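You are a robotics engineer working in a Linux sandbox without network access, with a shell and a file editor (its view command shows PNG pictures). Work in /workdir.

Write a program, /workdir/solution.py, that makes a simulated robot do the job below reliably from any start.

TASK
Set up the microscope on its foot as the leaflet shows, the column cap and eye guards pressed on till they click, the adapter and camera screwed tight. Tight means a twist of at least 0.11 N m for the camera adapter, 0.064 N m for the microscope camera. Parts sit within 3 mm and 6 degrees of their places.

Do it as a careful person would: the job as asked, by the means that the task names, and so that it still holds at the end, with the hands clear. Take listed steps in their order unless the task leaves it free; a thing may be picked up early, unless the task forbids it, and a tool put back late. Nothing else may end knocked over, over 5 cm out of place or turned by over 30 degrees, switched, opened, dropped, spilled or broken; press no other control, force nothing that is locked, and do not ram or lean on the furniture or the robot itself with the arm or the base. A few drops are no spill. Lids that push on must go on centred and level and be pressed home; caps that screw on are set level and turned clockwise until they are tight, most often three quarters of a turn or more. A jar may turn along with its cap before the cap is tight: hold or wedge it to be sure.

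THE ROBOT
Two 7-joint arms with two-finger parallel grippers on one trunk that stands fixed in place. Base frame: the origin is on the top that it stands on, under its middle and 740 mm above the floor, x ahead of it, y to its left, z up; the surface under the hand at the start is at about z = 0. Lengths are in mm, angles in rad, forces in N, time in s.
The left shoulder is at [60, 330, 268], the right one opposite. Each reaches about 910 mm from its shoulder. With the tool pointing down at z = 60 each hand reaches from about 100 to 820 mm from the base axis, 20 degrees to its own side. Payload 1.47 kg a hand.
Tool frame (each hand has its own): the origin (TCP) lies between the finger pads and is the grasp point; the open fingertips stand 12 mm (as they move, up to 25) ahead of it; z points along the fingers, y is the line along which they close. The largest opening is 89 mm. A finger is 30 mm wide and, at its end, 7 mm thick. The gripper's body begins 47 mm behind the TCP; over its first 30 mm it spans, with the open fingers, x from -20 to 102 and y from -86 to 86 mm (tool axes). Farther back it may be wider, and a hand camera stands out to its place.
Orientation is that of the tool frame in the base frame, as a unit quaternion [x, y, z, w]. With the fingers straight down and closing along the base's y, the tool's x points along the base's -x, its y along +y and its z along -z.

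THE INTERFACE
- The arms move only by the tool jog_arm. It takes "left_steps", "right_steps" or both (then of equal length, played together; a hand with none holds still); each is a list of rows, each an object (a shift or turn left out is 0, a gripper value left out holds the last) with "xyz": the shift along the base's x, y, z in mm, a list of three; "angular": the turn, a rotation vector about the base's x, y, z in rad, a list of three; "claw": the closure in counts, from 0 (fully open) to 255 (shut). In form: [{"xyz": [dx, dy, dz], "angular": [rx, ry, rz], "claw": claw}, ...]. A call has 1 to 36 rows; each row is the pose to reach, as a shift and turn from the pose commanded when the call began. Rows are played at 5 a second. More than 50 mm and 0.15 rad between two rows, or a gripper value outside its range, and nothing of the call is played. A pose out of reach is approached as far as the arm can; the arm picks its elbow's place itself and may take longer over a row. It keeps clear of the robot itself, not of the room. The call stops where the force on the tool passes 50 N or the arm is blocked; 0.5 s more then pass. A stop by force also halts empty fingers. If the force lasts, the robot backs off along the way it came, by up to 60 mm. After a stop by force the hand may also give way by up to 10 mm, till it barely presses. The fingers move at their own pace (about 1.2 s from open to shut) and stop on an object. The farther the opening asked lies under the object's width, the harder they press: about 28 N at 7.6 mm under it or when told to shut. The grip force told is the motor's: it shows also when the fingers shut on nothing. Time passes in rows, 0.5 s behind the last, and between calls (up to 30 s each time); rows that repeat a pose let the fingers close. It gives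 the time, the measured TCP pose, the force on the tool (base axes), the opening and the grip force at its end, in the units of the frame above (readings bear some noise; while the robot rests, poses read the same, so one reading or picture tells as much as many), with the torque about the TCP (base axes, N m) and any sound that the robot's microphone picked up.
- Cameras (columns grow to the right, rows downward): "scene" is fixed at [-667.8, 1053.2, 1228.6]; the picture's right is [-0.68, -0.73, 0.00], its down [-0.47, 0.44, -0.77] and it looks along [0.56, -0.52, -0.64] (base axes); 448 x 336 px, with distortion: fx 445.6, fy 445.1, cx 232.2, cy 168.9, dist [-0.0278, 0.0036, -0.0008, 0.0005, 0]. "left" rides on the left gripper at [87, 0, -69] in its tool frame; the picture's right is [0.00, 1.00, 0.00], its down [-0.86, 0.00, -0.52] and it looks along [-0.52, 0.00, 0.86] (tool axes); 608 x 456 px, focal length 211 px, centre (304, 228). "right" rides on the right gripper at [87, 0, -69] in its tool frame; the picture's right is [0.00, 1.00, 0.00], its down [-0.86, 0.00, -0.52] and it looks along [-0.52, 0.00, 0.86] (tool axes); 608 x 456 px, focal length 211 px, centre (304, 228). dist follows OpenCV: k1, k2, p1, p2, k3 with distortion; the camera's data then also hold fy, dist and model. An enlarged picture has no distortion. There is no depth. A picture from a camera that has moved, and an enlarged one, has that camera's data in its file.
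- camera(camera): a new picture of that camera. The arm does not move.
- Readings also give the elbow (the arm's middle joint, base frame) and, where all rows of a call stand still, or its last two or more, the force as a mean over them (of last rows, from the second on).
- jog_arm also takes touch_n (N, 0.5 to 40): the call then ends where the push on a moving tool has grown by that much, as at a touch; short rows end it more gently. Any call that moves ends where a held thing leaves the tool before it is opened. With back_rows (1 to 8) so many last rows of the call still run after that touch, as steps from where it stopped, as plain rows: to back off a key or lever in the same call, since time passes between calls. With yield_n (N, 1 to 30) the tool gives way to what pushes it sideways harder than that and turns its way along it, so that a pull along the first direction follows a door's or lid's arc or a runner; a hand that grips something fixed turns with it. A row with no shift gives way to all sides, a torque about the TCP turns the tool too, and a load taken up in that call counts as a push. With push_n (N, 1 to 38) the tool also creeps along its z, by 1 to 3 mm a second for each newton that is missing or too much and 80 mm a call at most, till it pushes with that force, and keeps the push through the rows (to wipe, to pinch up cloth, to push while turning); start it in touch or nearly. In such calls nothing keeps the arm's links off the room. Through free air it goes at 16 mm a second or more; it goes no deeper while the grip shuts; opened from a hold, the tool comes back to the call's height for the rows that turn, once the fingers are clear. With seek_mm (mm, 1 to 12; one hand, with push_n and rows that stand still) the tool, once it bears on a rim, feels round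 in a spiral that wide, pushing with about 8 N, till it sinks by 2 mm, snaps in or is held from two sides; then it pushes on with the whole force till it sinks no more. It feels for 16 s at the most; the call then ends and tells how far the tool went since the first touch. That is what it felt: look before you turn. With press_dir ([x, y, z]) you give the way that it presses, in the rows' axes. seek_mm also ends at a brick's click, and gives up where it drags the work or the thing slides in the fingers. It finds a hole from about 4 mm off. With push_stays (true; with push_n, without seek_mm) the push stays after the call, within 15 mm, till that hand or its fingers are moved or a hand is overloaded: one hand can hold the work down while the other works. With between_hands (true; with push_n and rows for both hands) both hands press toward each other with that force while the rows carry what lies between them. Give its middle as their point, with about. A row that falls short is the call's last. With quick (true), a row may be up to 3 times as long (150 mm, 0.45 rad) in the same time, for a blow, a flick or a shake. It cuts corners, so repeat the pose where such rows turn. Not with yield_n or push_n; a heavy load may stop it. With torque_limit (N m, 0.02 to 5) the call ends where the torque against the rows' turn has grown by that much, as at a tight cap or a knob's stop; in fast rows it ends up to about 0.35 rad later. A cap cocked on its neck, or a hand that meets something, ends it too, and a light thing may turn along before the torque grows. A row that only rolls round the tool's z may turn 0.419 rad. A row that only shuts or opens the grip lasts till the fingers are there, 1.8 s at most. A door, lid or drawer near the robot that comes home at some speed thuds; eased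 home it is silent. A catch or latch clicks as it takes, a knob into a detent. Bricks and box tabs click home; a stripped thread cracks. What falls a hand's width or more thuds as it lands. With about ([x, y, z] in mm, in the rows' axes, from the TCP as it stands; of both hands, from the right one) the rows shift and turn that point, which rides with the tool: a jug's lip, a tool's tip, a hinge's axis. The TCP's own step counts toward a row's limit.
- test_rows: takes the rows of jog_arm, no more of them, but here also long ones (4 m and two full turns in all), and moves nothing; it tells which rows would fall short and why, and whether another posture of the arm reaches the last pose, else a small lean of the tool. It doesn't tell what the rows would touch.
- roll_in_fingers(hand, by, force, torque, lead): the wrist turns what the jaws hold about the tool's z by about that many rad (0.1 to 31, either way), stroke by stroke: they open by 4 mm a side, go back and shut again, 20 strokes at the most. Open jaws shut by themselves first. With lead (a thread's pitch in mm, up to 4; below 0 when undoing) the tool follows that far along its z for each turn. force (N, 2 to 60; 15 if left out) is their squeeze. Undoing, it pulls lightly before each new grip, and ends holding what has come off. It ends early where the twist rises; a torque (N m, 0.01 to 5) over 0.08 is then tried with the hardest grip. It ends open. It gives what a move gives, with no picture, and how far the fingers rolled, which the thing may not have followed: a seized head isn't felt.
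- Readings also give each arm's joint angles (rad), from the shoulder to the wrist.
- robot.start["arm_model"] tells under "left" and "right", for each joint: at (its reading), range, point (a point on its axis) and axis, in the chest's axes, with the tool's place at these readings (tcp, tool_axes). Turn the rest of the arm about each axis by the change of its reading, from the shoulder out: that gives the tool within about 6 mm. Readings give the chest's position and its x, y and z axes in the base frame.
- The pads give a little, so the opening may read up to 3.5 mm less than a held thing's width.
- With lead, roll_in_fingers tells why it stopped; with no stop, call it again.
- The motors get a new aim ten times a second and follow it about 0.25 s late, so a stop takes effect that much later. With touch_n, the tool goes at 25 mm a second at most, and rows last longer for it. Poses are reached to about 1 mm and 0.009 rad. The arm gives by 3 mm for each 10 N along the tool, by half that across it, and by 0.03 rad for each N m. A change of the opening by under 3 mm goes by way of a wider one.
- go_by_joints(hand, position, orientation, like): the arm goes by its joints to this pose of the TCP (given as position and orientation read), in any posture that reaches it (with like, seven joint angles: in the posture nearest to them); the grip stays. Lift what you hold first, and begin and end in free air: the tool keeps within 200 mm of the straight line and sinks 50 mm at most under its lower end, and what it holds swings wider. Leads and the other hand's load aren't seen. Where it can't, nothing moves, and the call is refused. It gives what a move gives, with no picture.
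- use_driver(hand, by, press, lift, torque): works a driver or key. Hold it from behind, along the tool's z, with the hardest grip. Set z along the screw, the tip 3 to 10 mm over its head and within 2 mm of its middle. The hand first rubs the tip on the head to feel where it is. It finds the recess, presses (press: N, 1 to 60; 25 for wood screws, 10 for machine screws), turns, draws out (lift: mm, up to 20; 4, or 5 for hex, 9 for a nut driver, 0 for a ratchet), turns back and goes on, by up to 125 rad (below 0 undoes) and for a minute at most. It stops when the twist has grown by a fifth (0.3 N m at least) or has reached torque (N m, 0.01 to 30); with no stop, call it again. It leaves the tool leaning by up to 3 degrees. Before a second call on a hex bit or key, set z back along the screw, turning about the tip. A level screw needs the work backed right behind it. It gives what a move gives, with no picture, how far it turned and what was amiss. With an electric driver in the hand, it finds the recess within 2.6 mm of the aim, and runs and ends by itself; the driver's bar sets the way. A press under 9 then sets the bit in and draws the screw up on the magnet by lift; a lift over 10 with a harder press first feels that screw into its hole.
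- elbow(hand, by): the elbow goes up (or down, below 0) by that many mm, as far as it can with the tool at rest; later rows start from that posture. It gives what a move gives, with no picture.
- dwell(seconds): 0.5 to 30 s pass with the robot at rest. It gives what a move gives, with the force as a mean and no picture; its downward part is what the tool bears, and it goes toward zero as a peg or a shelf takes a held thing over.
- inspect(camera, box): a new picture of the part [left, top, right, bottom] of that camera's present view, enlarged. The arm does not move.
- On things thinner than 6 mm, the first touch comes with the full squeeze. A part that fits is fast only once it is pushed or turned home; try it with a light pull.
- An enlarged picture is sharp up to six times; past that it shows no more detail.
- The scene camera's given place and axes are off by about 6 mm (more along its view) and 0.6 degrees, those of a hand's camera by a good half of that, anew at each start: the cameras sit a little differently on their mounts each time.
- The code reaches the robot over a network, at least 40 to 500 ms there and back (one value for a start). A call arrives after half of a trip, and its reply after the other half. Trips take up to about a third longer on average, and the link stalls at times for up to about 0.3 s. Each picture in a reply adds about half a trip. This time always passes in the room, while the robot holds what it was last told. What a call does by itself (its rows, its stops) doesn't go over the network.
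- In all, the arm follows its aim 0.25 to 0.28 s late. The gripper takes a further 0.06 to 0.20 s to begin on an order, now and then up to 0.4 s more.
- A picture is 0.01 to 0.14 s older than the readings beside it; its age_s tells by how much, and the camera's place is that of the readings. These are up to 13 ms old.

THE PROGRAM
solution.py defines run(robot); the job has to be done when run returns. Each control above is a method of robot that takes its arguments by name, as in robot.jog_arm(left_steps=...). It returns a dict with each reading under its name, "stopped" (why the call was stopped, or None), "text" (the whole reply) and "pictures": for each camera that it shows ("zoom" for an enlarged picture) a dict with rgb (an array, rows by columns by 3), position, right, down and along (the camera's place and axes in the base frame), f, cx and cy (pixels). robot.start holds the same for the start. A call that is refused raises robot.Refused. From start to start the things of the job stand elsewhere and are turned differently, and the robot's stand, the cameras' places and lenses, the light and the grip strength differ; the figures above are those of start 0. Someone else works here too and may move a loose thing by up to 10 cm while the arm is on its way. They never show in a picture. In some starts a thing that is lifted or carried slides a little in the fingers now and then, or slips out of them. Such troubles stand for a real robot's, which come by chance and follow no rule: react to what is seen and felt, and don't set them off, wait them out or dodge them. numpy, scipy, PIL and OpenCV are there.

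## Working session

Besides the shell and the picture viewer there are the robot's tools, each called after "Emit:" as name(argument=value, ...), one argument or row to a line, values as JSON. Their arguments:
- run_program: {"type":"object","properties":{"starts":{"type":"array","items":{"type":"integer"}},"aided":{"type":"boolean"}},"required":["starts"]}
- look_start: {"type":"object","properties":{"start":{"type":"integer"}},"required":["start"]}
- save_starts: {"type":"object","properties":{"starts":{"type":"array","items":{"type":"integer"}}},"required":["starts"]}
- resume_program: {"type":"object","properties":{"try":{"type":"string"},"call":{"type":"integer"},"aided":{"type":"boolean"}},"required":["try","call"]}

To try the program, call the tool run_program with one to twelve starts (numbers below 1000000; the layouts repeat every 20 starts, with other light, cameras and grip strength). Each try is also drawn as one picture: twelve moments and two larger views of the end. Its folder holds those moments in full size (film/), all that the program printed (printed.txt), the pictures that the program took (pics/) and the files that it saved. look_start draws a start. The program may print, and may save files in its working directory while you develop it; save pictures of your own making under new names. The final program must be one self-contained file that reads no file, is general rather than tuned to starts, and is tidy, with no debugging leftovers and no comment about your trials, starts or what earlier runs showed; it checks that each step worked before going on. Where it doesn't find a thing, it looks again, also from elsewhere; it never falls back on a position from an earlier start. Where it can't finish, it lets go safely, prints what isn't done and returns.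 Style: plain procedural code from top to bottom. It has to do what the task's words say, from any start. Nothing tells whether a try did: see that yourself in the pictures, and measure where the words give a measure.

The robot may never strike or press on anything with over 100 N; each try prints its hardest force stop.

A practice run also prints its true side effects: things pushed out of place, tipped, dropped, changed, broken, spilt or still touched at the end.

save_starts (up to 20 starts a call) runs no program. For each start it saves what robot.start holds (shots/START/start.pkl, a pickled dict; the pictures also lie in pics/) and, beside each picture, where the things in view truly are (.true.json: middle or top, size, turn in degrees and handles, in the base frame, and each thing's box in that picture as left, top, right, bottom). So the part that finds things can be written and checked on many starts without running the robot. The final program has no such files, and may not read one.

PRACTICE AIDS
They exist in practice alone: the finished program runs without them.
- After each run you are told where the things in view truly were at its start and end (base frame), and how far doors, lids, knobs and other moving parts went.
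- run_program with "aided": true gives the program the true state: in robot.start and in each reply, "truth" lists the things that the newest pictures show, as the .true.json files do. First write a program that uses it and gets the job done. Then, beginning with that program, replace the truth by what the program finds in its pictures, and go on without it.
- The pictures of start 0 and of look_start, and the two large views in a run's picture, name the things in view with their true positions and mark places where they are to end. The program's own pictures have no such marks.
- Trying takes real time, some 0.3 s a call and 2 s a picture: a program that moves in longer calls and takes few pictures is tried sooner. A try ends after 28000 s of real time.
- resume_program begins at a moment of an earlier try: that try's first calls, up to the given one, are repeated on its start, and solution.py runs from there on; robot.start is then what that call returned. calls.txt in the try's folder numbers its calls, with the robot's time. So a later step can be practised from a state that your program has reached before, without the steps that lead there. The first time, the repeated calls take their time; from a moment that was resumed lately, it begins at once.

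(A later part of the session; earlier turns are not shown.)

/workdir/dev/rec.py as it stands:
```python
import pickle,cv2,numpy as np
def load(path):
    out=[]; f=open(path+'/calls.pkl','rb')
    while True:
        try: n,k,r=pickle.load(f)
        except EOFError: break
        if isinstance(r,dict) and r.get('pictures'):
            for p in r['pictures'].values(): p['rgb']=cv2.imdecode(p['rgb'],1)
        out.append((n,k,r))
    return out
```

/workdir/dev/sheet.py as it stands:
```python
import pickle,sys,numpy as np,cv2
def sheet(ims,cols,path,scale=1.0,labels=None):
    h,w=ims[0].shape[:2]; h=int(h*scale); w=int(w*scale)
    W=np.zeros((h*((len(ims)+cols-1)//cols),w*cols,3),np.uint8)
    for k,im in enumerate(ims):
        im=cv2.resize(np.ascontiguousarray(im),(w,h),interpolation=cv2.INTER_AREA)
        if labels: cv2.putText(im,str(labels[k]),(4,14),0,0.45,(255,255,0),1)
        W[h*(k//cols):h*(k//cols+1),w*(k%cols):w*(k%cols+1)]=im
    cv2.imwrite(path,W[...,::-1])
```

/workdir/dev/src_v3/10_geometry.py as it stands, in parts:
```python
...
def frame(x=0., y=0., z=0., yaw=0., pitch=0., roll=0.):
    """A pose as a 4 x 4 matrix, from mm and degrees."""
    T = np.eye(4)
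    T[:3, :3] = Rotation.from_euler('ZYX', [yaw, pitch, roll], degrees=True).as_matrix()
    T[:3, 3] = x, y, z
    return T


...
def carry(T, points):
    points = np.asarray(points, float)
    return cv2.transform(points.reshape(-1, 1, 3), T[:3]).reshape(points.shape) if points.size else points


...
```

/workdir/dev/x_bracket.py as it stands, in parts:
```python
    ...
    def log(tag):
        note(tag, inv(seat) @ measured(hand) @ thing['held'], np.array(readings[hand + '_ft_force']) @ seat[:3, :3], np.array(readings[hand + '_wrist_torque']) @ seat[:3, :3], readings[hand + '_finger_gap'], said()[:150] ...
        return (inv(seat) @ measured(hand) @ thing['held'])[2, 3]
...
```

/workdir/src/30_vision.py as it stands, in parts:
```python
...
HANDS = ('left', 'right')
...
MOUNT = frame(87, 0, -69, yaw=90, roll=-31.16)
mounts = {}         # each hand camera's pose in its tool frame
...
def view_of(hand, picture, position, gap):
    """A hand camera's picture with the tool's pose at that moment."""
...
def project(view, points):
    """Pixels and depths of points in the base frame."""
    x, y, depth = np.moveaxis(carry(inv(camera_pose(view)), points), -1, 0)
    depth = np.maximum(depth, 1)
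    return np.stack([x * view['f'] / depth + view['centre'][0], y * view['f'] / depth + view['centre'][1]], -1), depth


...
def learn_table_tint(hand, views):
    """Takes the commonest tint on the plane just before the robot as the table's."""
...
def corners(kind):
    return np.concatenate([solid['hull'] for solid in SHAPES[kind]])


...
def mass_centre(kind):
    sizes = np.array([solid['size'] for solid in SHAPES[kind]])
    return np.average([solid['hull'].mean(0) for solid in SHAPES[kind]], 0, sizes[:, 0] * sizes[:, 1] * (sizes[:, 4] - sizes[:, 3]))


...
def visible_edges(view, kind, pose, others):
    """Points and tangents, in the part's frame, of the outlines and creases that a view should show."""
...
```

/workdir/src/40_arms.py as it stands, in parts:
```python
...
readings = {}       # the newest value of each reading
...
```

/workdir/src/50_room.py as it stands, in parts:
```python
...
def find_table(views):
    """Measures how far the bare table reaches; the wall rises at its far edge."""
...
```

Emit:
run_program(
  starts=[64,65,66,67],
  aided=true,
)

```text
start 64: the program ran to its end; ended at 1042 s after 345 calls; force stops 0; side effects: none; picture: runs/023_start64/film.png
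truly, at the start (base frame, mm): microscope foot middle [367.0, -138.0, 39.0], turned -93.0 degrees; board clamp middle [355.0, 217.0, 8.0], turned -86.0 degrees; practice board middle [272.0, 105.0, 14.0], turned -90.0 degrees; spot lamp middle [134.0, 187.0, 34.0], turned 82.0 degrees; spot lamp middle [462.0, 198.0, 34.0], turned -85.0 degrees; microscope column middle [424.0, 9.0, 97.0], turned 30.0 degrees; spacer sleeve middle [589.0, 115.0, 18.0], turned 0.0 degrees; focus bracket middle [573.0, -28.0, 32.0], turned -172.0 degrees; zoom body middle [154.0, -148.0, 48.0], turned 100.0 degrees; prism head middle [370.0, -397.0, 35.0], turned -109.0 degrees; microscope eyepiece middle [142.0, -452.0, 25.0], turned -25.0 degrees; microscope eyepiece middle [433.0, -492.0, 25.0], turned -2.0 degrees; column cap middle [541.0, 266.0, 7.0], turned 64.0 degrees; eye guard middle [470.0, -280.0, 7.0], turned -135.0 degrees; eye guard middle [214.0, -361.0, 7.0], turned 158.0 degrees; camera adapter middle [174.0, -267.0, 18.0], turned -116.0 degrees
truly, at the end (base frame, mm): microscope foot middle [367.0, -138.0, 39.0], turned -93.0 degrees; board clamp middle [340.0, 241.0, 8.0], turned 45.0 degrees; practice board middle [277.0, 98.0, 14.0], turned -106.0 degrees; spot lamp middle [135.0, 259.0, 34.0], turned 115.0 degrees; spot lamp middle [462.0, 198.0, 34.0], turned -85.0 degrees; microscope column middle [261.0, -600.0, 97.0], turned 0.0 degrees; spacer sleeve middle [589.0, 115.0, 18.0], turned 0.0 degrees; focus bracket middle [573.0, -28.0, 32.0], turned -172.0 degrees; zoom body middle [120.0, -129.0, 48.0], turned 135.0 degrees; prism head middle [370.0, -397.0, 35.0], turned -109.0 degrees; microscope eyepiece middle [142.0, -452.0, 25.0], turned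 -25.0 degrees; microscope eyepiece middle [433.0, -492.0, 25.0], turned -2.0 degrees; column cap middle [541.0, 266.0, 7.0], turned 64.0 degrees; eye guard middle [470.0, -280.0, 7.0], turned -135.0 degrees; eye guard middle [198.0, 28.0, 7.0], turned 77.0 degrees; camera adapter middle [174.0, -267.0, 18.0], turned -116.0 degrees
RESULT column [ 1.   0.1 -0. ] 1 upright 0.83 off 1.7
RESULT guard [ 0. -0.  1.] 0 upright 0.93 off 0.2
RESULT zoom [ 0.9 -0.  -0.3] 1 upright 0.82 off 0.7
RESULT camera [-1.  0. -0.] 1 upright 0.94 off 0.8
RESULT clamp [-0. -0. -1.] 1 upright 0.76 off 1.1

start 65: the program ran to its end; ended at 3080 s after 1338 calls; force stops 1, the hardest at 68 N; side effects: ms eye1 on the floor; ms cup1 on the floor; picture: runs/023_start65/film.png
truly, at the start (base frame, mm): microscope foot middle [402.0, -344.0, 39.0], turned -92.0 degrees; board clamp middle [214.0, -303.0, 8.0], turned -125.0 degrees; practice board middle [272.0, -95.0, 14.0], turned -90.0 degrees; spot lamp middle [351.0, -47.0, 34.0], turned 138.0 degrees; spot lamp middle [433.0, 58.0, 34.0], turned -163.0 degrees; microscope column middle [383.0, -186.0, 97.0], turned -40.0 degrees; spacer sleeve middle [166.0, -86.0, 18.0], turned 153.0 degrees; focus bracket middle [553.0, -94.0, 32.0], turned 83.0 degrees; zoom body middle [395.0, -641.0, 48.0], turned -41.0 degrees; prism head middle [421.0, -523.0, 35.0], turned 172.0 degrees; microscope eyepiece middle [414.0, -740.0, 25.0], turned -54.0 degrees; microscope eyepiece middle [220.0, -515.0, 25.0], turned 4.0 degrees; column cap middle [641.0, -276.0, 7.0], turned -68.0 degrees; eye guard middle [255.0, -571.0, 7.0], turned 127.0 degrees; eye guard middle [156.0, -416.0, 7.0], turned -143.0 degrees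; camera adapter middle [121.0, -578.0, 18.0], turned 166.0 degrees
truly, at the end (base frame, mm): microscope foot middle [402.0, -344.0, 39.0], turned -92.0 degrees; board clamp middle [161.0, 70.0, 8.0], turned 135.0 degrees; practice board middle [272.0, -95.0, 14.0], turned -90.0 degrees; spot lamp middle [178.0, -209.0, 34.0], turned 103.0 degrees; spot lamp middle [433.0, 58.0, 34.0], turned -163.0 degrees; microscope column middle [383.0, -186.0, 97.0], turned -40.0 degrees; spacer sleeve middle [166.0, -86.0, 18.0], turned 153.0 degrees; focus bracket middle [553.0, -94.0, 32.0], turned 83.0 degrees; zoom body middle [395.0, -641.0, 48.0], turned -41.0 degrees; prism head middle [421.0, -523.0, 35.0], turned 172.0 degrees; microscope eyepiece middle [414.0, -740.0, 25.0], turned -54.0 degrees; column cap middle [641.0, -276.0, 7.0], turned -68.0 degrees; eye guard middle [255.0, -571.0, 7.0], turned 127.0 degrees; camera adapter middle [64.0, -648.0, 18.0], turned 164.0 degrees; microscope camera middle [273.0, -724.0, 20.0], turned 12.0 degrees; clamp bar middle [250.0, 520.0, 5.0], turned 0.0 degrees
RESULT guard False 0 lost
RESULT eyepiece [ 0.1  0.1 -1. ] 1 tries used up
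RESULT clamp [-0. -0. -1.] 1 upright 0.74 off 0.8
RESULT lamp [-0. -0.  1.] 0 upright 0.89 off 0.2

start 66: the program ran to its end; ended at 2112 s after 729 calls; force stops 0; side effects: pr pad tipped; pr pad was pushed out of place; picture: runs/023_start66/film.png
truly, at the start (base frame, mm): microscope foot middle [349.0, -97.0, 39.0], turned -89.0 degrees; board clamp middle [327.0, 221.0, 8.0], turned -115.0 degrees; practice board middle [222.0, 155.0, 14.0], turned -90.0 degrees; spot lamp middle [443.0, 164.0, 34.0], turned -72.0 degrees; spot lamp middle [386.0, 320.0, 34.0], turned -134.0 degrees; microscope column middle [46.0, 217.0, 97.0], turned 42.0 degrees; spacer sleeve middle [521.0, 116.0, 18.0], turned 18.0 degrees; focus bracket middle [392.0, 47.0, 32.0], turned -89.0 degrees; zoom body middle [339.0, -398.0, 48.0], turned 59.0 degrees; prism head middle [392.0, -257.0, 35.0], turned -94.0 degrees; microscope eyepiece middle [216.0, -217.0, 25.0], turned 103.0 degrees; microscope eyepiece middle [226.0, -342.0, 25.0], turned 2.0 degrees; column cap middle [117.0, 211.0, 7.0], turned -68.0 degrees; eye guard middle [234.0, -493.0, 7.0], turned 169.0 degrees; eye guard middle [127.0, -178.0, 7.0], turned -164.0 degrees; camera adapter middle [159.0, -92.0, 18.0], turned 73.0 degrees
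truly, at the end (base frame, mm): microscope foot middle [349.0, -97.0, 39.0], turned -89.0 degrees; board clamp middle [339.0, 196.0, 8.0], turned -75.0 degrees; practice board middle [222.0, 155.0, 14.0], turned -90.0 degrees; spot lamp middle [443.0, 164.0, 34.0], turned -72.0 degrees; spot lamp middle [386.0, 320.0, 34.0], turned -134.0 degrees; microscope column middle [59.0, -559.0, 97.0], turned 90.0 degrees; spacer sleeve middle [521.0, 116.0, 18.0], turned 18.0 degrees; focus bracket middle [115.0, 35.0, 44.0], turned -74.0 degrees; zoom body middle [339.0, -398.0, 48.0], turned 59.0 degrees; prism head middle [392.0, -257.0, 35.0], turned -94.0 degrees; microscope eyepiece middle [216.0, -217.0, 25.0], turned 103.0 degrees; microscope eyepiece middle [226.0, -342.0, 25.0], turned 2.0 degrees; column cap middle [-43.0, 159.0, 7.0], turned 140.0 degrees; eye guard middle [234.0, -493.0, 7.0], turned 169.0 degrees; eye guard middle [74.0, -245.0, 7.0], turned -165.0 degrees; camera adapter middle [159.0, -92.0, 18.0], turned 73.0 degrees
RESULT clamp [0. 0. 1.] 0 upright 0.74 off 0.3
RESULT cap [0. 0. 1.] 0 upright 0.90 off 0.3
RESULT column [ 1. -0.  0.] 1 upright 0.73 off 0.7
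RESULT bracket [ 1.  -0.3  0. ] 1 tries used up

start 67: the program ran to its end; ended at 704 s after 265 calls; force stops 0; side effects: none; picture: runs/023_start67/film.png
truly, at the start (base frame, mm): microscope foot middle [373.0, -38.0, 39.0], turned -90.0 degrees; board clamp middle [229.0, 111.0, 8.0], turned 61.0 degrees; practice board middle [272.0, 205.0, 14.0], turned -90.0 degrees; spot lamp middle [575.0, 189.0, 34.0], turned -172.0 degrees; spot lamp middle [331.0, 360.0, 34.0], turned 54.0 degrees; microscope column middle [638.0, 250.0, 97.0], turned -51.0 degrees; spacer sleeve middle [503.0, 120.0, 18.0], turned -36.0 degrees; focus bracket middle [635.0, 60.0, 32.0], turned 26.0 degrees; zoom body middle [177.0, -5.0, 48.0], turned 77.0 degrees; prism head middle [444.0, -216.0, 35.0], turned -116.0 degrees; microscope eyepiece middle [68.0, -211.0, 25.0], turned -93.0 degrees; microscope eyepiece middle [203.0, -139.0, 25.0], turned -116.0 degrees; column cap middle [136.0, 129.0, 7.0], turned -174.0 degrees; eye guard middle [169.0, -394.0, 7.0], turned 83.0 degrees; eye guard middle [429.0, -464.0, 7.0], turned 119.0 degrees; camera adapter middle [284.0, -159.0, 18.0], turned 160.0 degrees
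truly, at the end (base frame, mm): microscope foot middle [373.0, -38.0, 39.0], turned -90.0 degrees; board clamp middle [629.0, 301.0, 8.0], turned -165.0 degrees; practice board middle [272.0, 205.0, 14.0], turned -90.0 degrees; spot lamp middle [575.0, 189.0, 34.0], turned -172.0 degrees; spot lamp middle [331.0, 360.0, 34.0], turned 54.0 degrees; microscope column middle [638.0, 243.0, 97.0], turned -51.0 degrees; spacer sleeve middle [503.0, 120.0, 18.0], turned -36.0 degrees; focus bracket middle [427.0, 229.0, 32.0], turned 18.0 degrees; zoom body middle [322.0, 120.0, 48.0], turned 18.0 degrees; prism head middle [444.0, -216.0, 35.0], turned -116.0 degrees; microscope eyepiece middle [68.0, -211.0, 25.0], turned -93.0 degrees; microscope eyepiece middle [203.0, -139.0, 25.0], turned -116.0 degrees; column cap middle [136.0, 129.0, 7.0], turned -174.0 degrees; eye guard middle [659.0, -28.0, 7.0], turned 31.0 degrees; eye guard middle [429.0, -464.0, 7.0], turned 119.0 degrees; camera adapter middle [260.0, -271.0, 18.0], turned -4.0 degrees
RESULT zoom [-0.  0.  1.] 0 upright 0.86 off 0.9
RESULT guard [-0. -0.  1.] 0 upright 0.90 off 0.2
RESULT adapter [1.  0.2 0. ] 1 upright 0.77 off 0.8
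RESULT clamp [0. 0. 1.] 0 upright 0.76 off 0.5
RESULT bracket [ 0. -0.  1.] 0 upright 0.79 off 0.4
```

```bash
cd /workdir; grep -v "travel.*True None\|  confirm" runs/023_start65/log.txt | awk '/CASE eyepiece/{p=1} p' | cut -c1-260 | head -60
```

```text
623 t1418 CASE eyepiece 01:03:52 cpu 497
627 t1428 seen eyepiece [220.5, -515.9, 0.0][43.6, -0.0, 0.0] 0.86 (1.04 0.39)
630 t1435 gripped [-0.26, -0.37, 0.13] 29.6 27.9 [-0.5, -0.4, 0.0]
636 t1455 DROPPED eyepiece [2.2, -159.0, 186.9][109.1, 43.2, -153.4] heard: thud, thud, thud, thud
639 t1457 recognise eyepiece (([111.8, 51.1, 14.8][-5.6, -11.2, 90.0] 0.85) ([109.1, 56.7, 14.8][0.6, -11.2, 90.0] 0.82) ([103.8, 11.7, 49.2][-34.7, -0.0, -180.0] 0.77) ([105.4, 12.7, 49.2][119.9, -0.0, 180.0] 0.71) ([119.2, 38.8, 49.2][92.4, -0.0, -180.0] 0.6
640 t1457 recognise eyepiece (([35.2, -277.4, 14.8][108.1, -11.3, 90.0] 0.77) ([37.1, -254.2, 14.8][-4.9, -11.2, 90.0] 0.73) ([5.9, -290.2, -0.0][1.8, -0.0, -0.0] 0.73) ([31.2, -275.5, 0.0][5.6, -0.0, 0.0] 0.71) ([17.4, -277.7, 0.0][-0.4, 0.0, -0.0] 0.7))
645 t1472 recognise eyepiece (([-25.6, -31.3, 14.8][-67.6, -11.2, 90.0] 0.73) ([-24.4, -30.6, 14.8][-50.6, -11.2, 90.0] 0.67))
646 t1472 recognise eyepiece (([34.2, -21.4, 14.8][159.7, -11.2, 90.0] 0.93) ([27.8, -21.9, 49.2][-83.4, 0.0, -180.0] 0.9) ([37.1, -1.8, 0.0][-2.7, -0.0, 0.0] 0.87))
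647 t1472 recognise eyepiece (([5.0, -300.3, -0.0][2.5, 0.0, -0.0] 0.82))
654 t1493 recognise eyepiece (([3.3, 14.7, 14.8][86.5, -11.3, 90.0] 0.8) ([43.3, 8.3, 0.0][1.3, -0.0, -0.0] 0.78) ([37.1, -18.4, 0.0][0.0, -0.0, -0.0] 0.77) ([43.4, 8.3, -0.0][1.0, 0.0, -0.0] 0.77) ([29.5, -23.3, 49.2][113.5, 0.0, 180.0] 0.73))
655 t1493 recognise eyepiece (([42.0, -268.2, 14.8][71.6, -11.2, 90.0] 0.82) ([68.4, -266.1, 14.8][81.3, -11.2, 90.0] 0.73))
656 t1493 recognise eyepiece (([41.9, 51.7, 0.0][-2.4, -0.0, 0.0] 0.78) ([8.4, 21.5, 14.8][128.5, -11.3, 90.0] 0.69))
657 t1500 elbow right [0.76, -1.24, 0.6, 2.77, 0.57, 1.55, 0.45] [-151.5, -489.7, 404.8]
663 t1512 recognise eyepiece (([31.8, 42.2, 0.0][-0.6, -0.0, 0.0] 0.92) ([35.2, 14.3, 0.0][-1.9, -0.0, -0.0] 0.8) ([32.9, 70.1, 14.8][-18.1, -11.3, 90.0] 0.75))
664 t1512 recognise eyepiece (([273.4, -73.1, 14.8][2.0, -11.3, 90.0] 1.17) ([264.7, -76.6, 14.8][87.5, -11.2, 90.0] 1.09) ([268.6, -85.3, 49.2][93.2, -0.0, -180.0] 0.95) ([272.0, -109.8, 49.2][-129.4, -0.0, -180.0] 0.92) ([261.9, -88.3, 49.2][138.0, -0.0, -18
665 t1512 recognise eyepiece (([67.2, -272.2, 14.8][55.0, -11.3, 90.0] 0.83))
676 t1550 recognise eyepiece (([-86.3, -427.0, 14.8][52.1, -11.2, 90.0] 0.69) ([-48.6, -425.4, -0.0][0.0, -0.0, 0.0] 0.67) ([-48.7, -440.4, -0.0][-0.0, 0.0, 0.0] 0.67) ([-48.6, -450.9, -0.0][0.1, 0.0, 0.0] 0.64))
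677 t1550 recognise eyepiece (([110.9, -369.6, 14.8][-49.5, -11.2, 90.0] 0.79))
678 t1550 recognise eyepiece (([-48.9, -397.4, -0.0][-4.2, 0.0, 0.0] 0.66))
684 t1565 recognise eyepiece (([-44.7, 58.3, 0.0][-2.8, 0.0, 0.0] 0.78) ([-86.9, 66.1, 14.8][129.1, -11.2, 90.0] 0.69) ([-74.5, 48.9, 14.8][152.9, -11.2, 90.0] 0.68) ([-44.7, 76.9, -0.0][-0.0, 0.0, 0.0] 0.64) ([-94.1, 88.0, 14.8][108.2, -11.3, 90.0] 0.61))
685 t1565 recognise eyepiece (([32.6, 30.2, 0.0][-1.6, -0.0, -0.0] 0.75) ([31.9, 22.3, 49.2][-138.0, -0.0, -180.0] 0.68))
686 t1565 recognise eyepiece (([69.0, 270.4, 14.8][113.9, -11.3, 90.0] 0.71) ([114.5, 253.0, 49.2][29.9, -0.0, -180.0] 0.61) ([93.6, 245.4, 49.2][15.7, 0.0, -180.0] 0.58))
687 t1573 elbow right [0.05, -0.18, 1.26, 2.13, 0.2, 1.07, 1.73] [23.5, -282.2, 559.4]
689 t1574 elbow right [0.04, -0.18, 1.26, 2.13, 0.2, 1.07, 1.73] [23.5, -282.2, 559.4]
693 t1579 recognise eyepiece (([367.5, -249.7, 33.3][-43.4, -11.2, 90.0] 0.85))
694 t1579 recognise eyepiece (([316.6, -266.5, 67.7][173.2, -0.0, 180.0] 1.06) ([325.1, -257.1, 33.3][-41.0, -11.2, 90.0] 1.03))
695 t1579 recognise eyepiece (([403.1, -255.9, 33.3][41.4, -11.2, 90.0] 0.85) ([395.1, -261.3, 67.7][42.5, -0.0, -180.0] 0.75))
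696 t1586 elbow right [0.4, -0.36, 0.2, 2.44, 0.08, 1.06, 2.12] [3.7, -342.4, 561.0]
707 t1612 recognise eyepiece (([508.8, -520.0, 14.8][-126.6, -11.2, 90.0] 0.84))
708 t1612 recognise eyepiece (([483.4, -308.1, 33.3][83.1, -11.3, 90.0] 1.07))
709 t1612 recognise eyepiece (([307.2, -417.5, 67.7][16.1, -0.0, 180.0] 0.95))
720 t1636 recognise eyepiece (([450.9, 210.0, -0.0][4.3, -0.0, -0.0] 0.87) ([477.4, 222.9, 49.2][62.3, -0.0, 180.0] 0.81) ([512.2, 220.6, 14.8][-88.0, -11.3, 90.0] 0.81))
721 t1636 recognise eyepiece (([474.0, 282.6, 49.2][-48.9, 0.0, -180.0] 0.82) ([473.6, 278.6, 0.0][3.7, 0.0, -0.0] 0.8))
722 t1636 recognise eyepiece (([433.5, 312.8, 14.8][117.5, -11.3, 90.0] 0.79))
723 t1636 UNREACHABLE right [120.0, -700.0, 215.0][180.0, 0.0, 180.0] right hand would fall short: row 19, 20, 21 (row 19: the arm would meet the robot's body; short by 2.0 mm and 0.209 rad; another posture of the arm reaches the last pose)
737 t1673 recognise eyepiece (([108.7, 370.5, 14.8][-139.9, -11.2, 90.0] 0.75) ([100.0, 367.4, -0.0][7.4, -0.0, 0.0] 0.71) ([97.9, 374.5, 14.8][-133.6, -11.2, 90.0] 0.71) ([75.1, 385.3, 14.8][79.3, -11.3, 90.0] 0.7))
738 t1673 recognise eyepiece (([-48.7, 548.9, -0.0][3.0, -0.0, -0.0] 0.66) ([-48.7, 584.8, -0.0][-0.0, 0.0, -0.0] 0.56))
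739 t1673 recognise eyepiece (([-48.6, 519.7, -0.0][1.8, -0.0, -0.0] 0.63))
746 t1692 recognise eyepiece (([483.9, -61.9, 49.2][157.5, -0.0, 180.0] 1.18) ([483.9, -61.8, 49.2][-90.3, -0.0, -180.0] 1.13))
747 t1692 recognise eyepiece (([641.2, -274.3, 49.2][-30.1, -0.0, -180.0] 1.29))
748 t1692 recognise eyepiece (([670.5, 32.5, -0.0][2.8, 0.0, 0.0] 0.85) ([670.5, 32.5, 0.0][2.5, 0.0, 0.0] 0.83) ([678.0, 35.6, 0.0][1.6, -0.0, -0.0] 0.76))
753 t1706 FOUND eyepiece [641.5, -270.1, 39.6][-33.8, -5.2, 173.2]
753 t1706 PLAN eyepiece 2.49 right [1.3, 0.2, -9.6][-172.4, 6.0, 0.0] None (23 30.2 [0.0, 0.0, 44.4][-180.0, 0.0, -180.0] [430.6, -24.6, 328.8][-174.5, -56.9, 85.0])
756 t1740 seen eyepiece [639.3, -270.3, 39.6][-35.2, -5.2, 173.2] 0.38 (2.25 1.44)
758 t1740 recognise eyepiece (([569.7, -410.8, 49.2][-120.6, 0.0, -180.0] 0.92) ([571.5, -436.7, 49.2][58.9, 0.0, 180.0] 0.9) ([567.7, -409.3, 0.0][-0.5, 0.0, 0.0] 0.73))
759 t1740 recognise eyepiece (([434.3, -442.0, 14.8][25.0, -11.3, 90.0] 0.93))
760 t1740 recognise eyepiece (([761.7, -85.9, -0.0][-2.6, 0.0, -0.0] 0.74))
772 t1771 recognise eyepiece (([577.5, -465.7, 49.2][-174.5, -0.0, 180.0] 0.83) ([574.6, -450.0, 49.2][25.6, 0.0, -180.0] 0.81))
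773 t1771 recognise eyepiece (([564.3, -409.9, -0.0][-2.6, 0.0, -0.0] 0.67))
779 t1782 recognise eyepiece (([641.3, -274.8, 49.2][-21.7, -0.0, 180.0] 1.27))
780 t1782 recognise eyepiece (([483.9, -62.2, 49.2][5.8, 0.0, -180.0] 1.03) ([483.7, -62.0, 49.2][-66.5, 0.0, -180.0] 1.03))
781 t1782 recognise eyepiece (([668.6, 32.1, -0.0][0.2, -0.0, 0.0] 0.85) ([649.8, 36.8, -0.0][-0.2, -0.0, 0.0] 0.8) ([677.6, 32.9, -0.0][1.8, -0.0, 0.0] 0.78))
795 t1816 recognise eyepiece (([419.2, -300.6, 33.3][-166.2, -11.2, 90.0] 0.9) ([467.5, -277.5, 33.3][-122.7, -11.3, 90.0] 0.76))
796 t1816 recognise eyepiece (([415.0, -313.2, 33.4][-150.8, -11.2, 90.0] 0.89))
797 t1816 recognise eyepiece (([424.8, -571.1, 14.8][-20.3, -11.3, 90.0] 1.01))
807 t1843 recognise eyepiece (([466.1, -257.6, 33.3][44.4, -11.2, 90.0] 1.06))
808 t1843 recognise eyepiece (([416.4, -258.3, 33.3][31.4, -11.2, 90.0] 0.94))
809 t1843 recognise eyepiece (([382.9, -255.4, 33.3][-7.8, -11.3, 90.0] 1.02) ([315.2, -264.9, 67.7][29.7, -0.0, 180.0] 0.92) ([365.3, -250.7, 33.3][-38.8, -11.3, 90.0] 0.86) ([378.7, -269.6, 67.7][23.1, 0.0, 180.0] 0.8))
824 t1889 recognise eyepiece (([515.3, -500.4, 14.8][-91.6, -11.2, 90.0] 0.78))
825 t1889 recognise eyepiece (([480.2, -296.3, 33.3][76.1, -11.3, 90.0] 0.75))
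```

```bash
cd /workdir && grep -v "travel.*True None\|  confirm" runs/023_start66/log.txt | awk '/CASE bracket/{p=1} p' | cut -c1-240 | head -50
```

```text
226 t588 CASE bracket 00:47:16 cpu 172
231 t604 seen bracket [446.4, 48.4, 0.0][-88.6, -0.0, -0.0] 0.7 (0.42 0.01)
234 t611 gripped [0.37, -0.49, 0.36] 40.6 27.4 [0.4, 1.2, -0.3]
236 t614 elbow right [0.45, 0.41, 0.36, 1.91, -0.19, 0.85, -0.68] [199.8, -241.0, 517.3]
238 t620 travel right [78.3, 153.8, 287.9][87.8, 0.0, 180.0] False None [37.99, 0.71, 175.57] [0.94, 0.19, 0.63, 1.15, -0.12, 1.83, -0.01]
240 t624 untangled right [238.8, -619.9, 400.2][-89.8, -0.1, 179.6] [-0.98, -0.43, -0.02, 1.96, -0.02, 1.61, 0.56]
242 t632 travel right [78.3, 153.8, 287.9][87.8, 0.0, 180.0] False None [29.09, -5.39, 181.77] [0.57, 0.3, 1.2, 1.14, -0.29, 1.88, 0.21]
244 t636 DROPPED bracket [108.2, 147.2, 469.8][83.6, -32.6, 168.0] the left upper arm leant on something, up to 9 N | heard: thud
247 t636 recognise bracket (([100.6, 199.9, 37.7][-125.7, -90.0, 5.1] 1.01) ([74.5, 220.3, 20.2][-19.2, -0.1, -90.0] 0.88) ([-11.7, 275.2, 20.1][-8.9, -0.1, -90.0] 0.79) ([-21.0, 306.5, -0.0][-142.6, -0.0, -0.0] 0.75) ([-45.3, 327.1, 66.6][
248 t636 recognise bracket (([113.2, 248.6, 66.6][-45.6, 0.0, 155.6] 0.73) ([109.1, 235.6, 20.2][-39.4, -0.1, -90.0] 0.72) ([125.0, 236.1, 37.7][23.9, 90.0, -147.6] 0.71) ([173.9, 301.9, -0.0][-49.9, -0.0, 0.0] 0.7) ([103.3, 239.3, 66.6][99
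249 t636 recognise bracket (([100.8, -30.4, 37.7][-169.0, -90.0, 4.7] 1.18) ([159.0, -3.2, 37.7][-87.0, 90.0, 51.9] 0.94) ([118.7, 17.9, 20.2][-163.3, -0.1, -90.0] 0.94))
250 t649 elbow right [0.81, -0.42, 0.59, 1.93, 0.06, 1.06, -0.0] [-12.7, -368.8, 557.8]
257 t667 FOUND bracket [99.1, -23.8, 29.8][-78.7, -73.7, -86.3]
257 t667 PLAN bracket 4.41 left [51.0, -42.0, 24.0][90.0, -86.3, -90.0] None (34.5 50.8 [-0.0, -11.0, 71.3][-90.0, 0.0, 180.0] [383.8, 22.6, 214.2][104.5, -43.1, -20.8])
258 t687 elbow left [1.06, -0.67, 0.28, 2.64, 0.18, 1.16, -0.37] [-23.8, 442.4, 529.5]
262 t696 seen bracket [99.3, -23.3, 29.8][-78.9, -73.7, -86.2] 0.53 (0.52 0.15)
264 t696 recognise bracket (([108.7, -33.6, 37.7][-15.0, -90.0, -138.1] 1.07) ([142.6, 19.3, 37.7][99.6, 90.0, -158.0] 0.96) ([81.1, 68.5, -0.0][-34.6, -0.0, 0.0] 0.95) ([77.6, 63.5, -0.0][-94.5, 0.0, -0.0] 0.94) ([114.0, 32.6, 20.2][83.3, 
265 t704 elbow left [0.6, -0.23, 0.77, 2.37, 0.16, 1.23, 1.45] [13.9, 317.8, 561.9]
267 t706 elbow left [0.6, -0.23, 0.77, 2.37, 0.16, 1.23, 1.45] [13.9, 317.8, 561.9]
277 t737 recognise bracket (([100.1, -32.4, 37.7][65.5, -90.0, 128.7] 1.17) ([157.1, -6.1, 37.7][37.5, 90.0, -178.2] 1.06) ([100.6, -21.2, 20.2][-72.5, -0.1, -90.0] 0.99) ([69.0, 47.3, 20.2][-88.8, -0.1, -90.0] 0.87) ([93.5, 41.5, 66.6][-12
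289 t775 recognise bracket (([103.2, -33.8, 37.7][86.6, -90.0, 111.1] 1.13) ([150.8, -0.9, 20.1][124.5, -0.1, -90.0] 1.02) ([113.5, 47.7, 20.1][87.5, -0.1, -90.0] 0.99) ([157.7, -5.4, 37.7][-56.8, 90.0, 85.7] 0.97) ([141.1, -30.2, -0.0][-91
300 t812 recognise bracket (([155.5, -10.2, 37.7][-93.9, 90.0, 55.0] 0.96) ([100.6, -35.5, 20.2][-25.8, -0.1, -90.0] 0.94) ([93.3, -28.1, 37.7][177.1, -90.0, 6.2] 0.92) ([127.0, -19.2, -0.0][133.0, -0.0, -0.0] 0.87) ([124.3, -19.3, 66.6][-4
301 t812 recognise bracket (([252.7, -47.4, 18.5][2.4, -0.0, -0.0] 0.95) ([249.5, -129.5, 85.1][-6.1, 0.0, 155.6] 0.93) ([220.8, -36.6, 56.2][-25.5, 90.0, -21.7] 0.89) ([244.1, -51.3, 18.5][100.4, -0.0, 0.0] 0.85) ([247.8, -105.2, 56.2][82.
302 t812 recognise bracket (([36.3, -316.4, 37.7][140.4, 90.0, -17.2] 0.82))
309 t840 recognise bracket (([108.4, -34.3, 37.7][-2.4, -90.0, -153.6] 1.09) ([54.8, 39.5, 66.6][122.3, 0.0, 155.6] 0.96) ([161.0, 18.1, 37.7][177.3, 90.0, -71.9] 0.92) ([60.7, 53.3, -0.0][48.1, -0.0, 0.0] 0.89) ([143.2, -10.3, 66.6][55.9, 
310 t840 recognise bracket (([33.9, 304.0, 66.6][60.2, 0.0, 155.6] 0.69))
322 t881 recognise bracket (([246.4, -84.2, 38.7][-92.3, -0.1, -90.0] 0.94) ([281.1, -105.2, 38.6][-177.5, -0.1, -90.0] 0.89) ([268.5, -75.9, 85.1][-174.3, 0.0, 155.6] 0.89) ([286.0, -53.0, 85.1][-88.7, 0.0, 155.6] 0.87) ([341.6, -103.6, 38
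323 t881 recognise bracket (([528.1, -177.7, 66.7][177.7, -0.0, 155.6] 0.96) ([562.6, -155.7, 37.7][28.1, 90.0, 100.6] 0.88))
324 t890 elbow left [1.96, 0.21, -1.06, 1.95, 0.21, 1.09, -2.33] [72.8, 232.8, 547.8]
326 t890 elbow left [1.96, 0.21, -1.06, 1.95, 0.21, 1.09, -2.33] [72.8, 232.8, 547.8]
330 t894 recognise bracket (([352.8, 323.0, 20.2][-95.9, -0.1, -90.0] 0.71) ([425.8, 299.5, 37.7][107.3, 90.0, -138.5] 0.59))
331 t894 recognise bracket (([353.9, 21.1, 20.2][-75.8, -0.1, -90.0] 0.64))
332 t900 elbow left [0.96, -0.58, -0.45, 2.56, -0.26, 1.13, -1.92] [7.3, 444.6, 538.0]
338 t908 recognise bracket (([131.5, -320.0, 37.7][107.9, 90.0, -75.3] 0.77) ([103.2, -277.9, 37.7][25.4, -90.0, 143.2] 0.76) ([134.1, -324.0, 37.7][-111.8, -90.0, -4.9] 0.74) ([130.8, -272.2, 66.6][83.7, 0.0, 155.6] 0.71) ([77.3, -289.0, 0
339 t908 recognise bracket (([87.3, -293.6, 37.7][154.0, 90.0, 135.0] 0.78) ([118.3, -380.1, 66.6][117.9, 0.0, 155.6] 0.68) ([173.2, -349.2, 20.2][95.8, -0.1, -90.0] 0.59))
340 t908 recognise bracket (([143.8, -447.7, 20.2][-155.0, -0.1, -90.0] 0.65))
347 t928 recognise bracket (([310.9, 630.4, 20.1][116.6, -0.1, -90.0] 0.81) ([342.4, 577.4, 37.7][-176.2, 90.0, -40.8] 0.71) ([262.5, 630.2, 20.2][138.9, -0.1, -90.0] 0.68) ([293.2, 659.7, -0.0][-31.9, -0.0, -0.0] 0.66) ([322.8, 616.4, 66.6
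348 t928 recognise bracket (([77.1, 324.9, 37.7][160.9, 90.0, -22.9] 0.68) ([-74.5, 506.2, 20.1][135.8, -0.1, -90.0] 0.64) ([-68.7, 341.1, 37.7][-170.0, 90.0, 50.5] 0.62) ([-115.4, 374.2, 37.7][93.3, -90.0, 28.9] 0.57) ([-48.8, 385.8, 66.6]
349 t928 recognise bracket (([58.5, 343.4, 37.7][-53.0, -90.0, -110.6] 0.63))
358 t954 recognise bracket (([404.3, -127.1, 56.2][50.0, 90.0, 143.1] 1.08) ([393.5, -168.6, 85.1][96.7, 0.0, 155.6] 1.01) ([413.5, -159.0, 18.5][-93.2, -0.0, -0.0] 0.97) ([349.7, -209.7, 38.6][-21.0, -0.1, -90.0] 0.97) ([325.6, -129.7, 56.
359 t954 recognise bracket (([543.3, -364.1, 37.7][-20.4, -90.0, -30.9] 0.87) ([522.6, -342.0, 66.6][177.7, 0.0, 155.6] 0.85) ([528.5, -343.4, 37.7][-99.4, 90.0, -56.2] 0.84))
360 t954 recognise bracket (([498.3, -508.9, 20.2][-27.6, -0.1, -90.0] 0.93) ([554.0, -515.3, 37.7][-59.2, 90.0, 99.3] 0.91) ([522.7, -436.9, 37.7][35.8, -90.0, -39.1] 0.83))
370 t991 recognise bracket (([623.8, -198.7, 37.7][99.0, 90.0, -159.4] 1.06) ([522.8, -203.0, 66.6][-163.9, 0.0, 155.6] 0.96) ([549.9, -186.4, 66.6][-102.7, 0.0, 155.6] 0.95) ([553.2, -163.2, 20.2][156.0, -0.1, -90.0] 0.92) ([575.5, -227.3,
371 t991 recognise bracket (([372.8, -81.5, 56.2][-171.7, -90.0, -138.7] 0.88) ([307.5, -102.7, 56.2][-77.3, 90.0, -127.9] 0.86) ([330.2, -86.6, 56.2][151.6, -90.0, -4.4] 0.81))
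372 t991 recognise bracket (([698.8, 29.6, 0.0][129.9, 0.0, 0.0] 0.66))
385 t1039 recognise bracket (([331.4, 416.6, -0.0][178.1, -0.0, -0.0] 0.86) ([332.6, 444.5, 66.6][1.9, 0.0, 155.6] 0.85) ([332.2, 469.3, -0.0][-179.7, -0.0, -0.0] 0.8) ([319.8, 452.1, 20.2][-163.9, -0.1, -90.0] 0.79) ([326.5, 438.7, 20.2][-
386 t1039 recognise bracket (([538.2, 543.4, 37.7][43.6, 90.0, 178.9] 0.88) ([522.1, 554.5, 20.2][2.9, -0.1, -90.0] 0.85) ([536.8, 593.3, 37.7][42.9, -90.0, -64.8] 0.83) ([555.4, 518.6, 37.7][-145.6, -90.0, 138.7] 0.83) ([552.4, 511.6, -0.0
391 t1052 recognise bracket (([757.3, 42.0, 37.7][147.8, 90.0, -167.7] 0.74) ([732.3, 43.9, -0.0][0.6, -0.0, 0.0] 0.74) ([747.6, 40.4, 37.7][-18.1, -90.0, -5.7] 0.72) ([716.7, 30.5, 66.6][177.9, 0.0, 155.6] 0.72) ([683.0, 14.4, 20.2][-128.0
392 t1052 recognise bracket (([667.0, 240.2, 20.1][-12.9, -0.1, -90.0] 0.71) ([700.8, 269.3, 0.0][-159.7, 0.0, -0.0] 0.66))
393 t1052 recognise bracket (([419.4, 321.7, 20.1][86.0, -0.1, -90.0] 0.79))
```

```bash
cd /workdir && cat dev/pics.py dev/cal3.py | head -50; grep -n "force" runs/023_start65/log.txt | cut -c1-300 | head -5; grep -n "confirm" runs/023_start66/log.txt | awk -F: '$1>0' | grep "^[0-9]*:257 " | cut -c1-120
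```

```text
import sys; sys.path.insert(0,'/workdir/dev')
from rec import load
import numpy as np,cv2,functools
ims=[]; L=functools.cache(load)
for a in sys.argv[1:]:
    if not a.isdigit(): run='/workdir/runs/'+a; continue
    p=list(L(run)[int(a)][2]['pictures'].values())[0]; im=cv2.resize(p['rgb'],(608,456)); im=np.uint8(255*(im/255.)**0.7)[...,::-1].copy()
    cv2.putText(im,run[-2:]+':'+a,(5,20),0,0.7,(0,255,255),2); ims.append(im)
n=3 if len(ims)>4 or len(ims)==3 else min(2,len(ims))
while len(ims)%n: ims.append(0*ims[0])
cv2.imwrite('/workdir/v/a.png',np.vstack([np.hstack(ims[i:i+n]) for i in range(0,len(ims),n)]))
from cal2 import *
def overlay(v,kind,pose,others=()):
    im=np.uint8(255*(np.clip(v['image'],0,255)/255.)**0.8)[...,::-1].copy()
    p,t,r=visible_edges(v,kind,pose,others)
    if len(p):
        for (x,y),rim in zip(project(v,carry(pose,p))[0],r): im[int(np.clip(y+.5,0,455)),int(np.clip(x+.5,0,607))]=(0,0,255) if rim else (0,255,0)
    return im
if __name__=='__main__':
    S,near,V,tr,rough,t=prepare(sys.argv[1]); T=[U for k,U in tr if k=='foot'][0]; print(ms(),apart(things[0]['pose'],T),[v['hand'] for v in near])
    ims=[overlay(v,'foot',things[0]['pose']) for v in near]
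    print([round(fit_edges([v],'foot',things[0]['pose'],np.eye(4),[1e-3]*6,1)[1],2) for v in near+S])
    while len(ims)%3: ims.append(0*ims[0])
    cv2.imwrite('/workdir/v/a.png',np.vstack([np.hstack(ims[i:i+3]) for i in range(0,len(ims),3)]))
1154:1281 t2934 set down clamp [161.4, 70.1, 0.1][-44.8, 0.0, -0.0] 0.06 stopped in row 12 (right hand): the force on the tool changed by as much as was asked; the commanded pose now lies on the row's line, as far along as the tool got
162:257 t667   confirm [101.1, -31.8, 37.7][-155.9, -90.0, -8.6] 0.28 1.0
163:257 t667   confirm [100.9, -31.8, 37.7][84.2, -90.0, 110.8] 0.33 1.05
164:257 t667   confirm [158.9, -3.2, 37.7][-96.5, 90.0, 42.5] 0.18 0.88
165:257 t667   confirm [156.9, -8.2, 37.7][-85.9, 90.0, 59.6] 0.19 0.82
166:257 t667   confirm [118.8, 18.2, 20.1][-164.6, -0.1, -90.0] 0.06 0.63
167:257 t667   confirm [110.6, 19.1, 20.2][-163.9, -0.1, -90.0] 0.11 0.66
168:257 t667   confirm [99.1, -23.8, 29.8][-78.7, -73.7, -86.3] 0.51 1.35
169:257 t667   confirm [100.4, -28.9, 30.9][-80.3, -83.4, -84.7] 0.27 1.04
170:257 t667   confirm [158.1, -3.6, 36.8][-169.9, 88.7, -30.4] 0.13 0.76
171:257 t667   confirm [158.4, -4.6, 36.8][-113.2, 87.6, 26.0] 0.14 0.81
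172:257 t667   confirm [119.5, 18.9, 18.1][-165.6, 0.4, -91.0] -0.02 0.58
173:257 t667   confirm [111.4, 19.4, 16.1][-164.1, 0.4, -88.9] 0.06 0.55
```

```bash
cd /workdir && cat > dev/rp.py <<'EOF'
"""helpers to replay views of a recorded run"""
from data import *
import re
def note(*a): print(*[np.round(x,2) if isinstance(x,(np.ndarray,float)) else x for x in a])
def P(T): return str(np.round(T[:3,3],1).tolist())+str(np.round(Rotation.from_matrix(T[:3,:3]).as_euler('ZYX',degrees=True),1).tolist())
def parse(s):
    return [frame(*eval(a),*eval(b)) for a,b in re.findall(r'(\[[-\d., ]+\])(\[[-\d., ]+\])',s)]
def opened(run):
    C=load('/workdir/runs/'+run); readings.update(C[0][2])
    L=open('/workdir/runs/'+run+'/log.txt').read().split('\n')
    T=parse([l for l in L if ' calibrated ' in l][-1]); mounts.update(left=MOUNT@T[1],right=MOUNT@T[2])
    V={}; rd=dict(C[0][2])
    for i,(n,k,r) in enumerate(C):
        if isinstance(r,dict):
            rd.update(r)
            if n=='inspect': V[i]=(k['camera'],r['pictures']['zoom'],rd[k['camera']+'_position'],rd[k['camera']+'_finger_gap'])
    first=[view_of(*V[i]) for i in sorted(V)[:8]]
    for h in HANDS: learn_table_tint(h,[v for v in first if v['hand']==h])
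    find_table(first)
    return C,L,lambda i:view_of(*V[i])
def overlay(v,kind,pose,others=()):
    im=np.uint8(255*(np.clip(v['image'],0,255)/255.)**0.8)[...,::-1].copy()
    p,t,r=visible_edges(v,kind,pose,others)
    if len(p):
        for (x,y),rim in zip(project(v,carry(pose,p))[0],r): im[int(np.clip(y+.5,0,455)),int(np.clip(x+.5,0,607))]=(0,0,255) if rim else (0,255,0)
    return im
def show(ims,n=3):
    ims=list(ims)
    while len(ims)%n: ims.append(0*ims[0])
    cv2.imwrite('/workdir/v/a.png',np.vstack([np.hstack(ims[i:i+n]) for i in range(0,len(ims),n)]))
EOF
cd dev && cat > /tmp/a.py <<'EOF'
from rp import *
C,L,view=opened('023_start66')
T=frame(99.1,-23.8,29.8,-78.7,-73.7,-86.3)
show([overlay(view(i),'bracket',T) for i in (249,257,262)])
print(carry(T,corners('bracket'))[:,2].min(), mass_centre('bracket'))
from rec import load
for i,(n,k,r) in enumerate(load('/workdir/runs/023_start65')):
    if isinstance(r,dict) and r.get('stopped') and 'force' in r['stopped'] and 'as was asked' not in r['stopped']: print(i,r['stopped'][:200],r.get('left_position'),r.get('right_position'))
EOF
PYTHONPATH=. python /tmp/a.py
```

```text
Traceback (most recent call last):
  File "/tmp/a.py", line 1, in <module>
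    from rp import *
  File "/workdir/dev/rp.py", line 2, in <module>
    from data import *
  File "/workdir/dev/data.py", line 2, in <module>
    from rec import load
  File "/workdir/dev/rec.py", line 1, in <module>
    import pickle,cv2,numpy as np
ModuleNotFoundError: No module named 'cv2'
```

View /workdir/v/a.png

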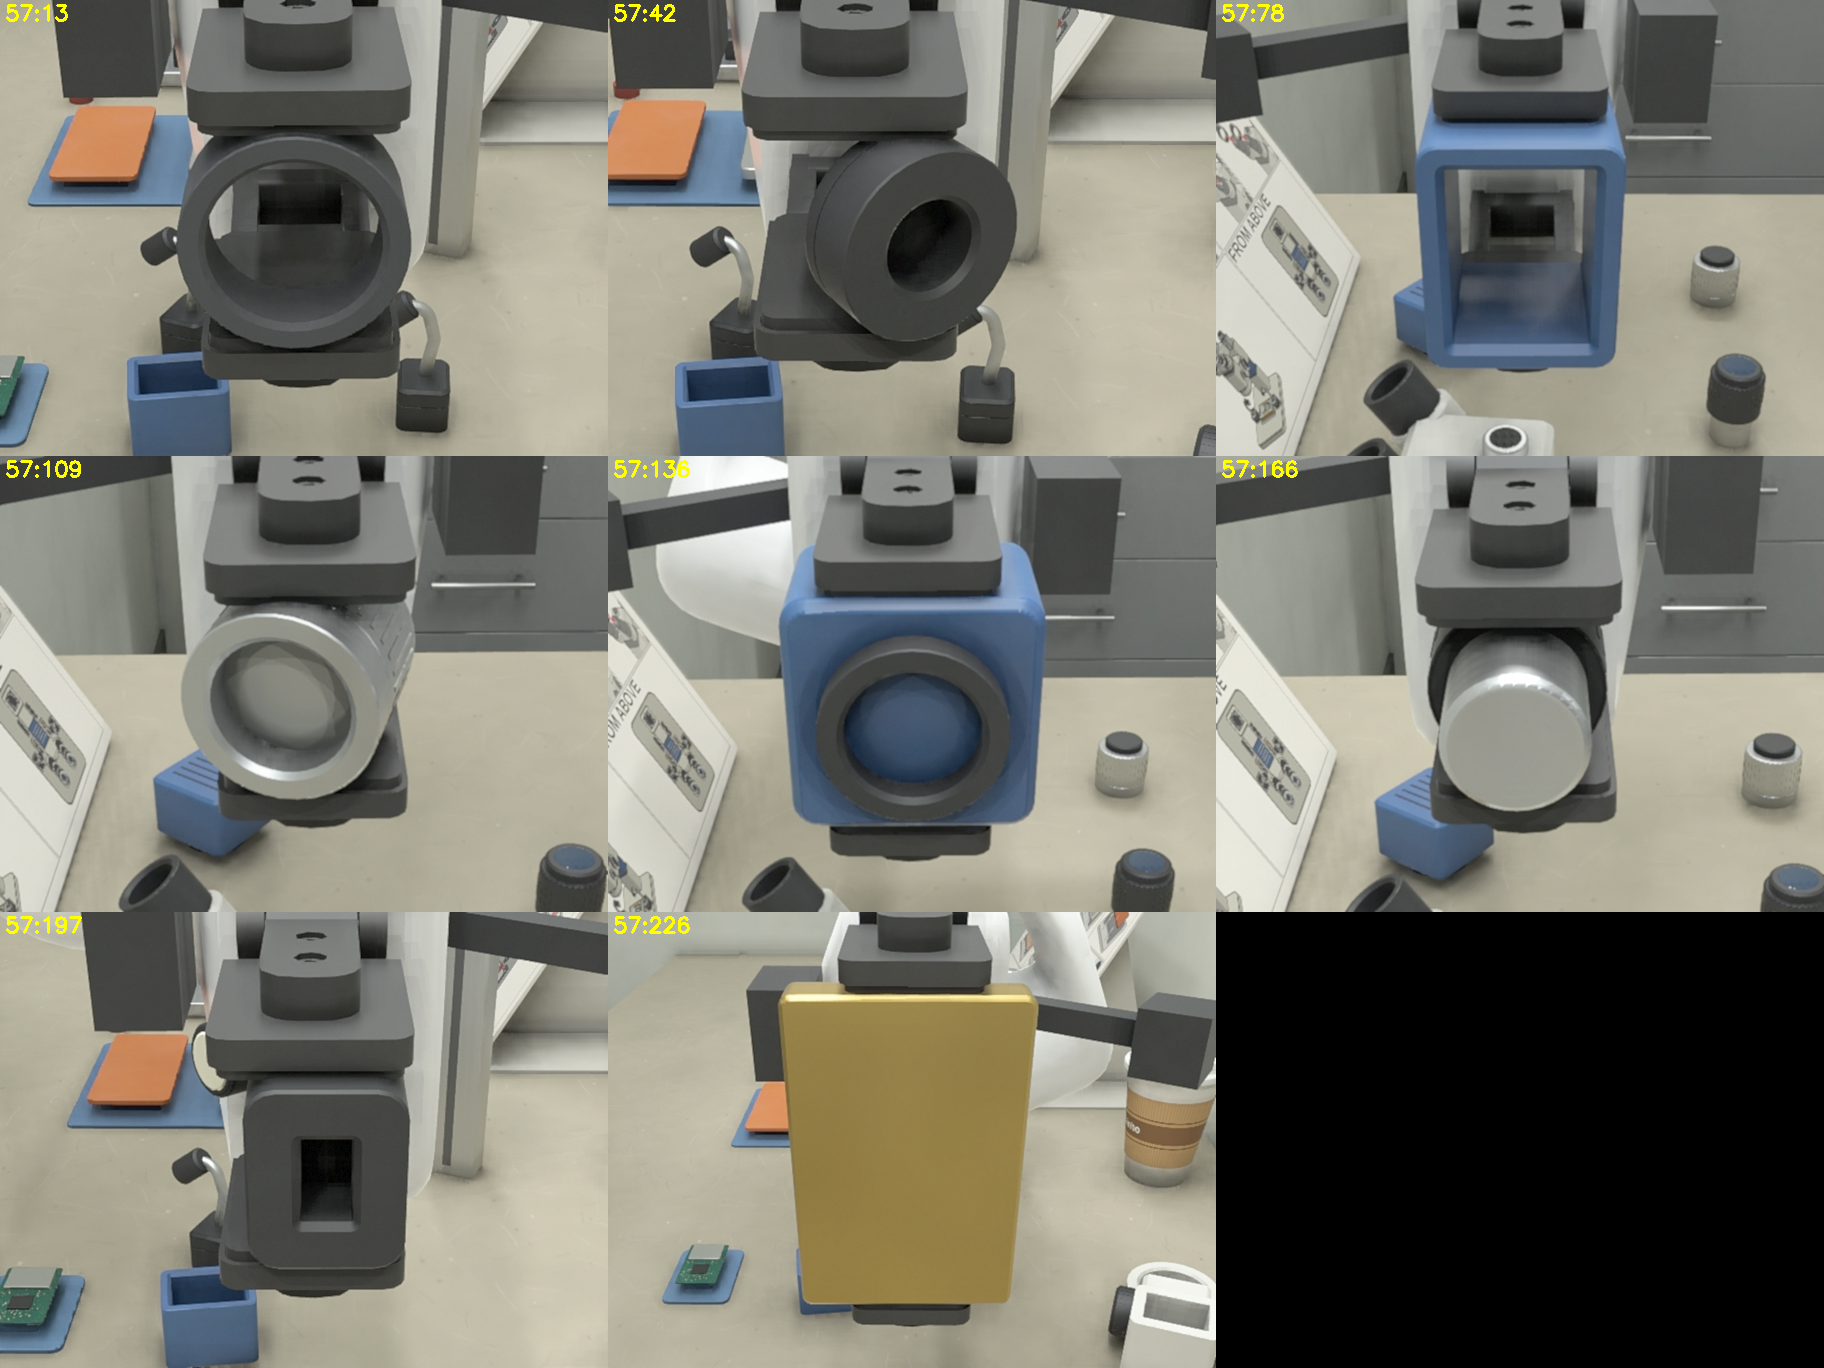

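```bash
cd /workdir/dev && cp /tmp/a.py a.py && python a.py
```

```text
0.9827096699376909 [-3.67081496e-16 -3.54278343e+01  2.53163195e+01]
1310 stopped in row 3 (left hand): the force on the tool passed its limit at 68 N (the readings are from after the stop) (hand on the other arm); the commanded pose is now the measured one [195.8, -217.1, 288.7] [240.2, -620.3, 341.4]
```

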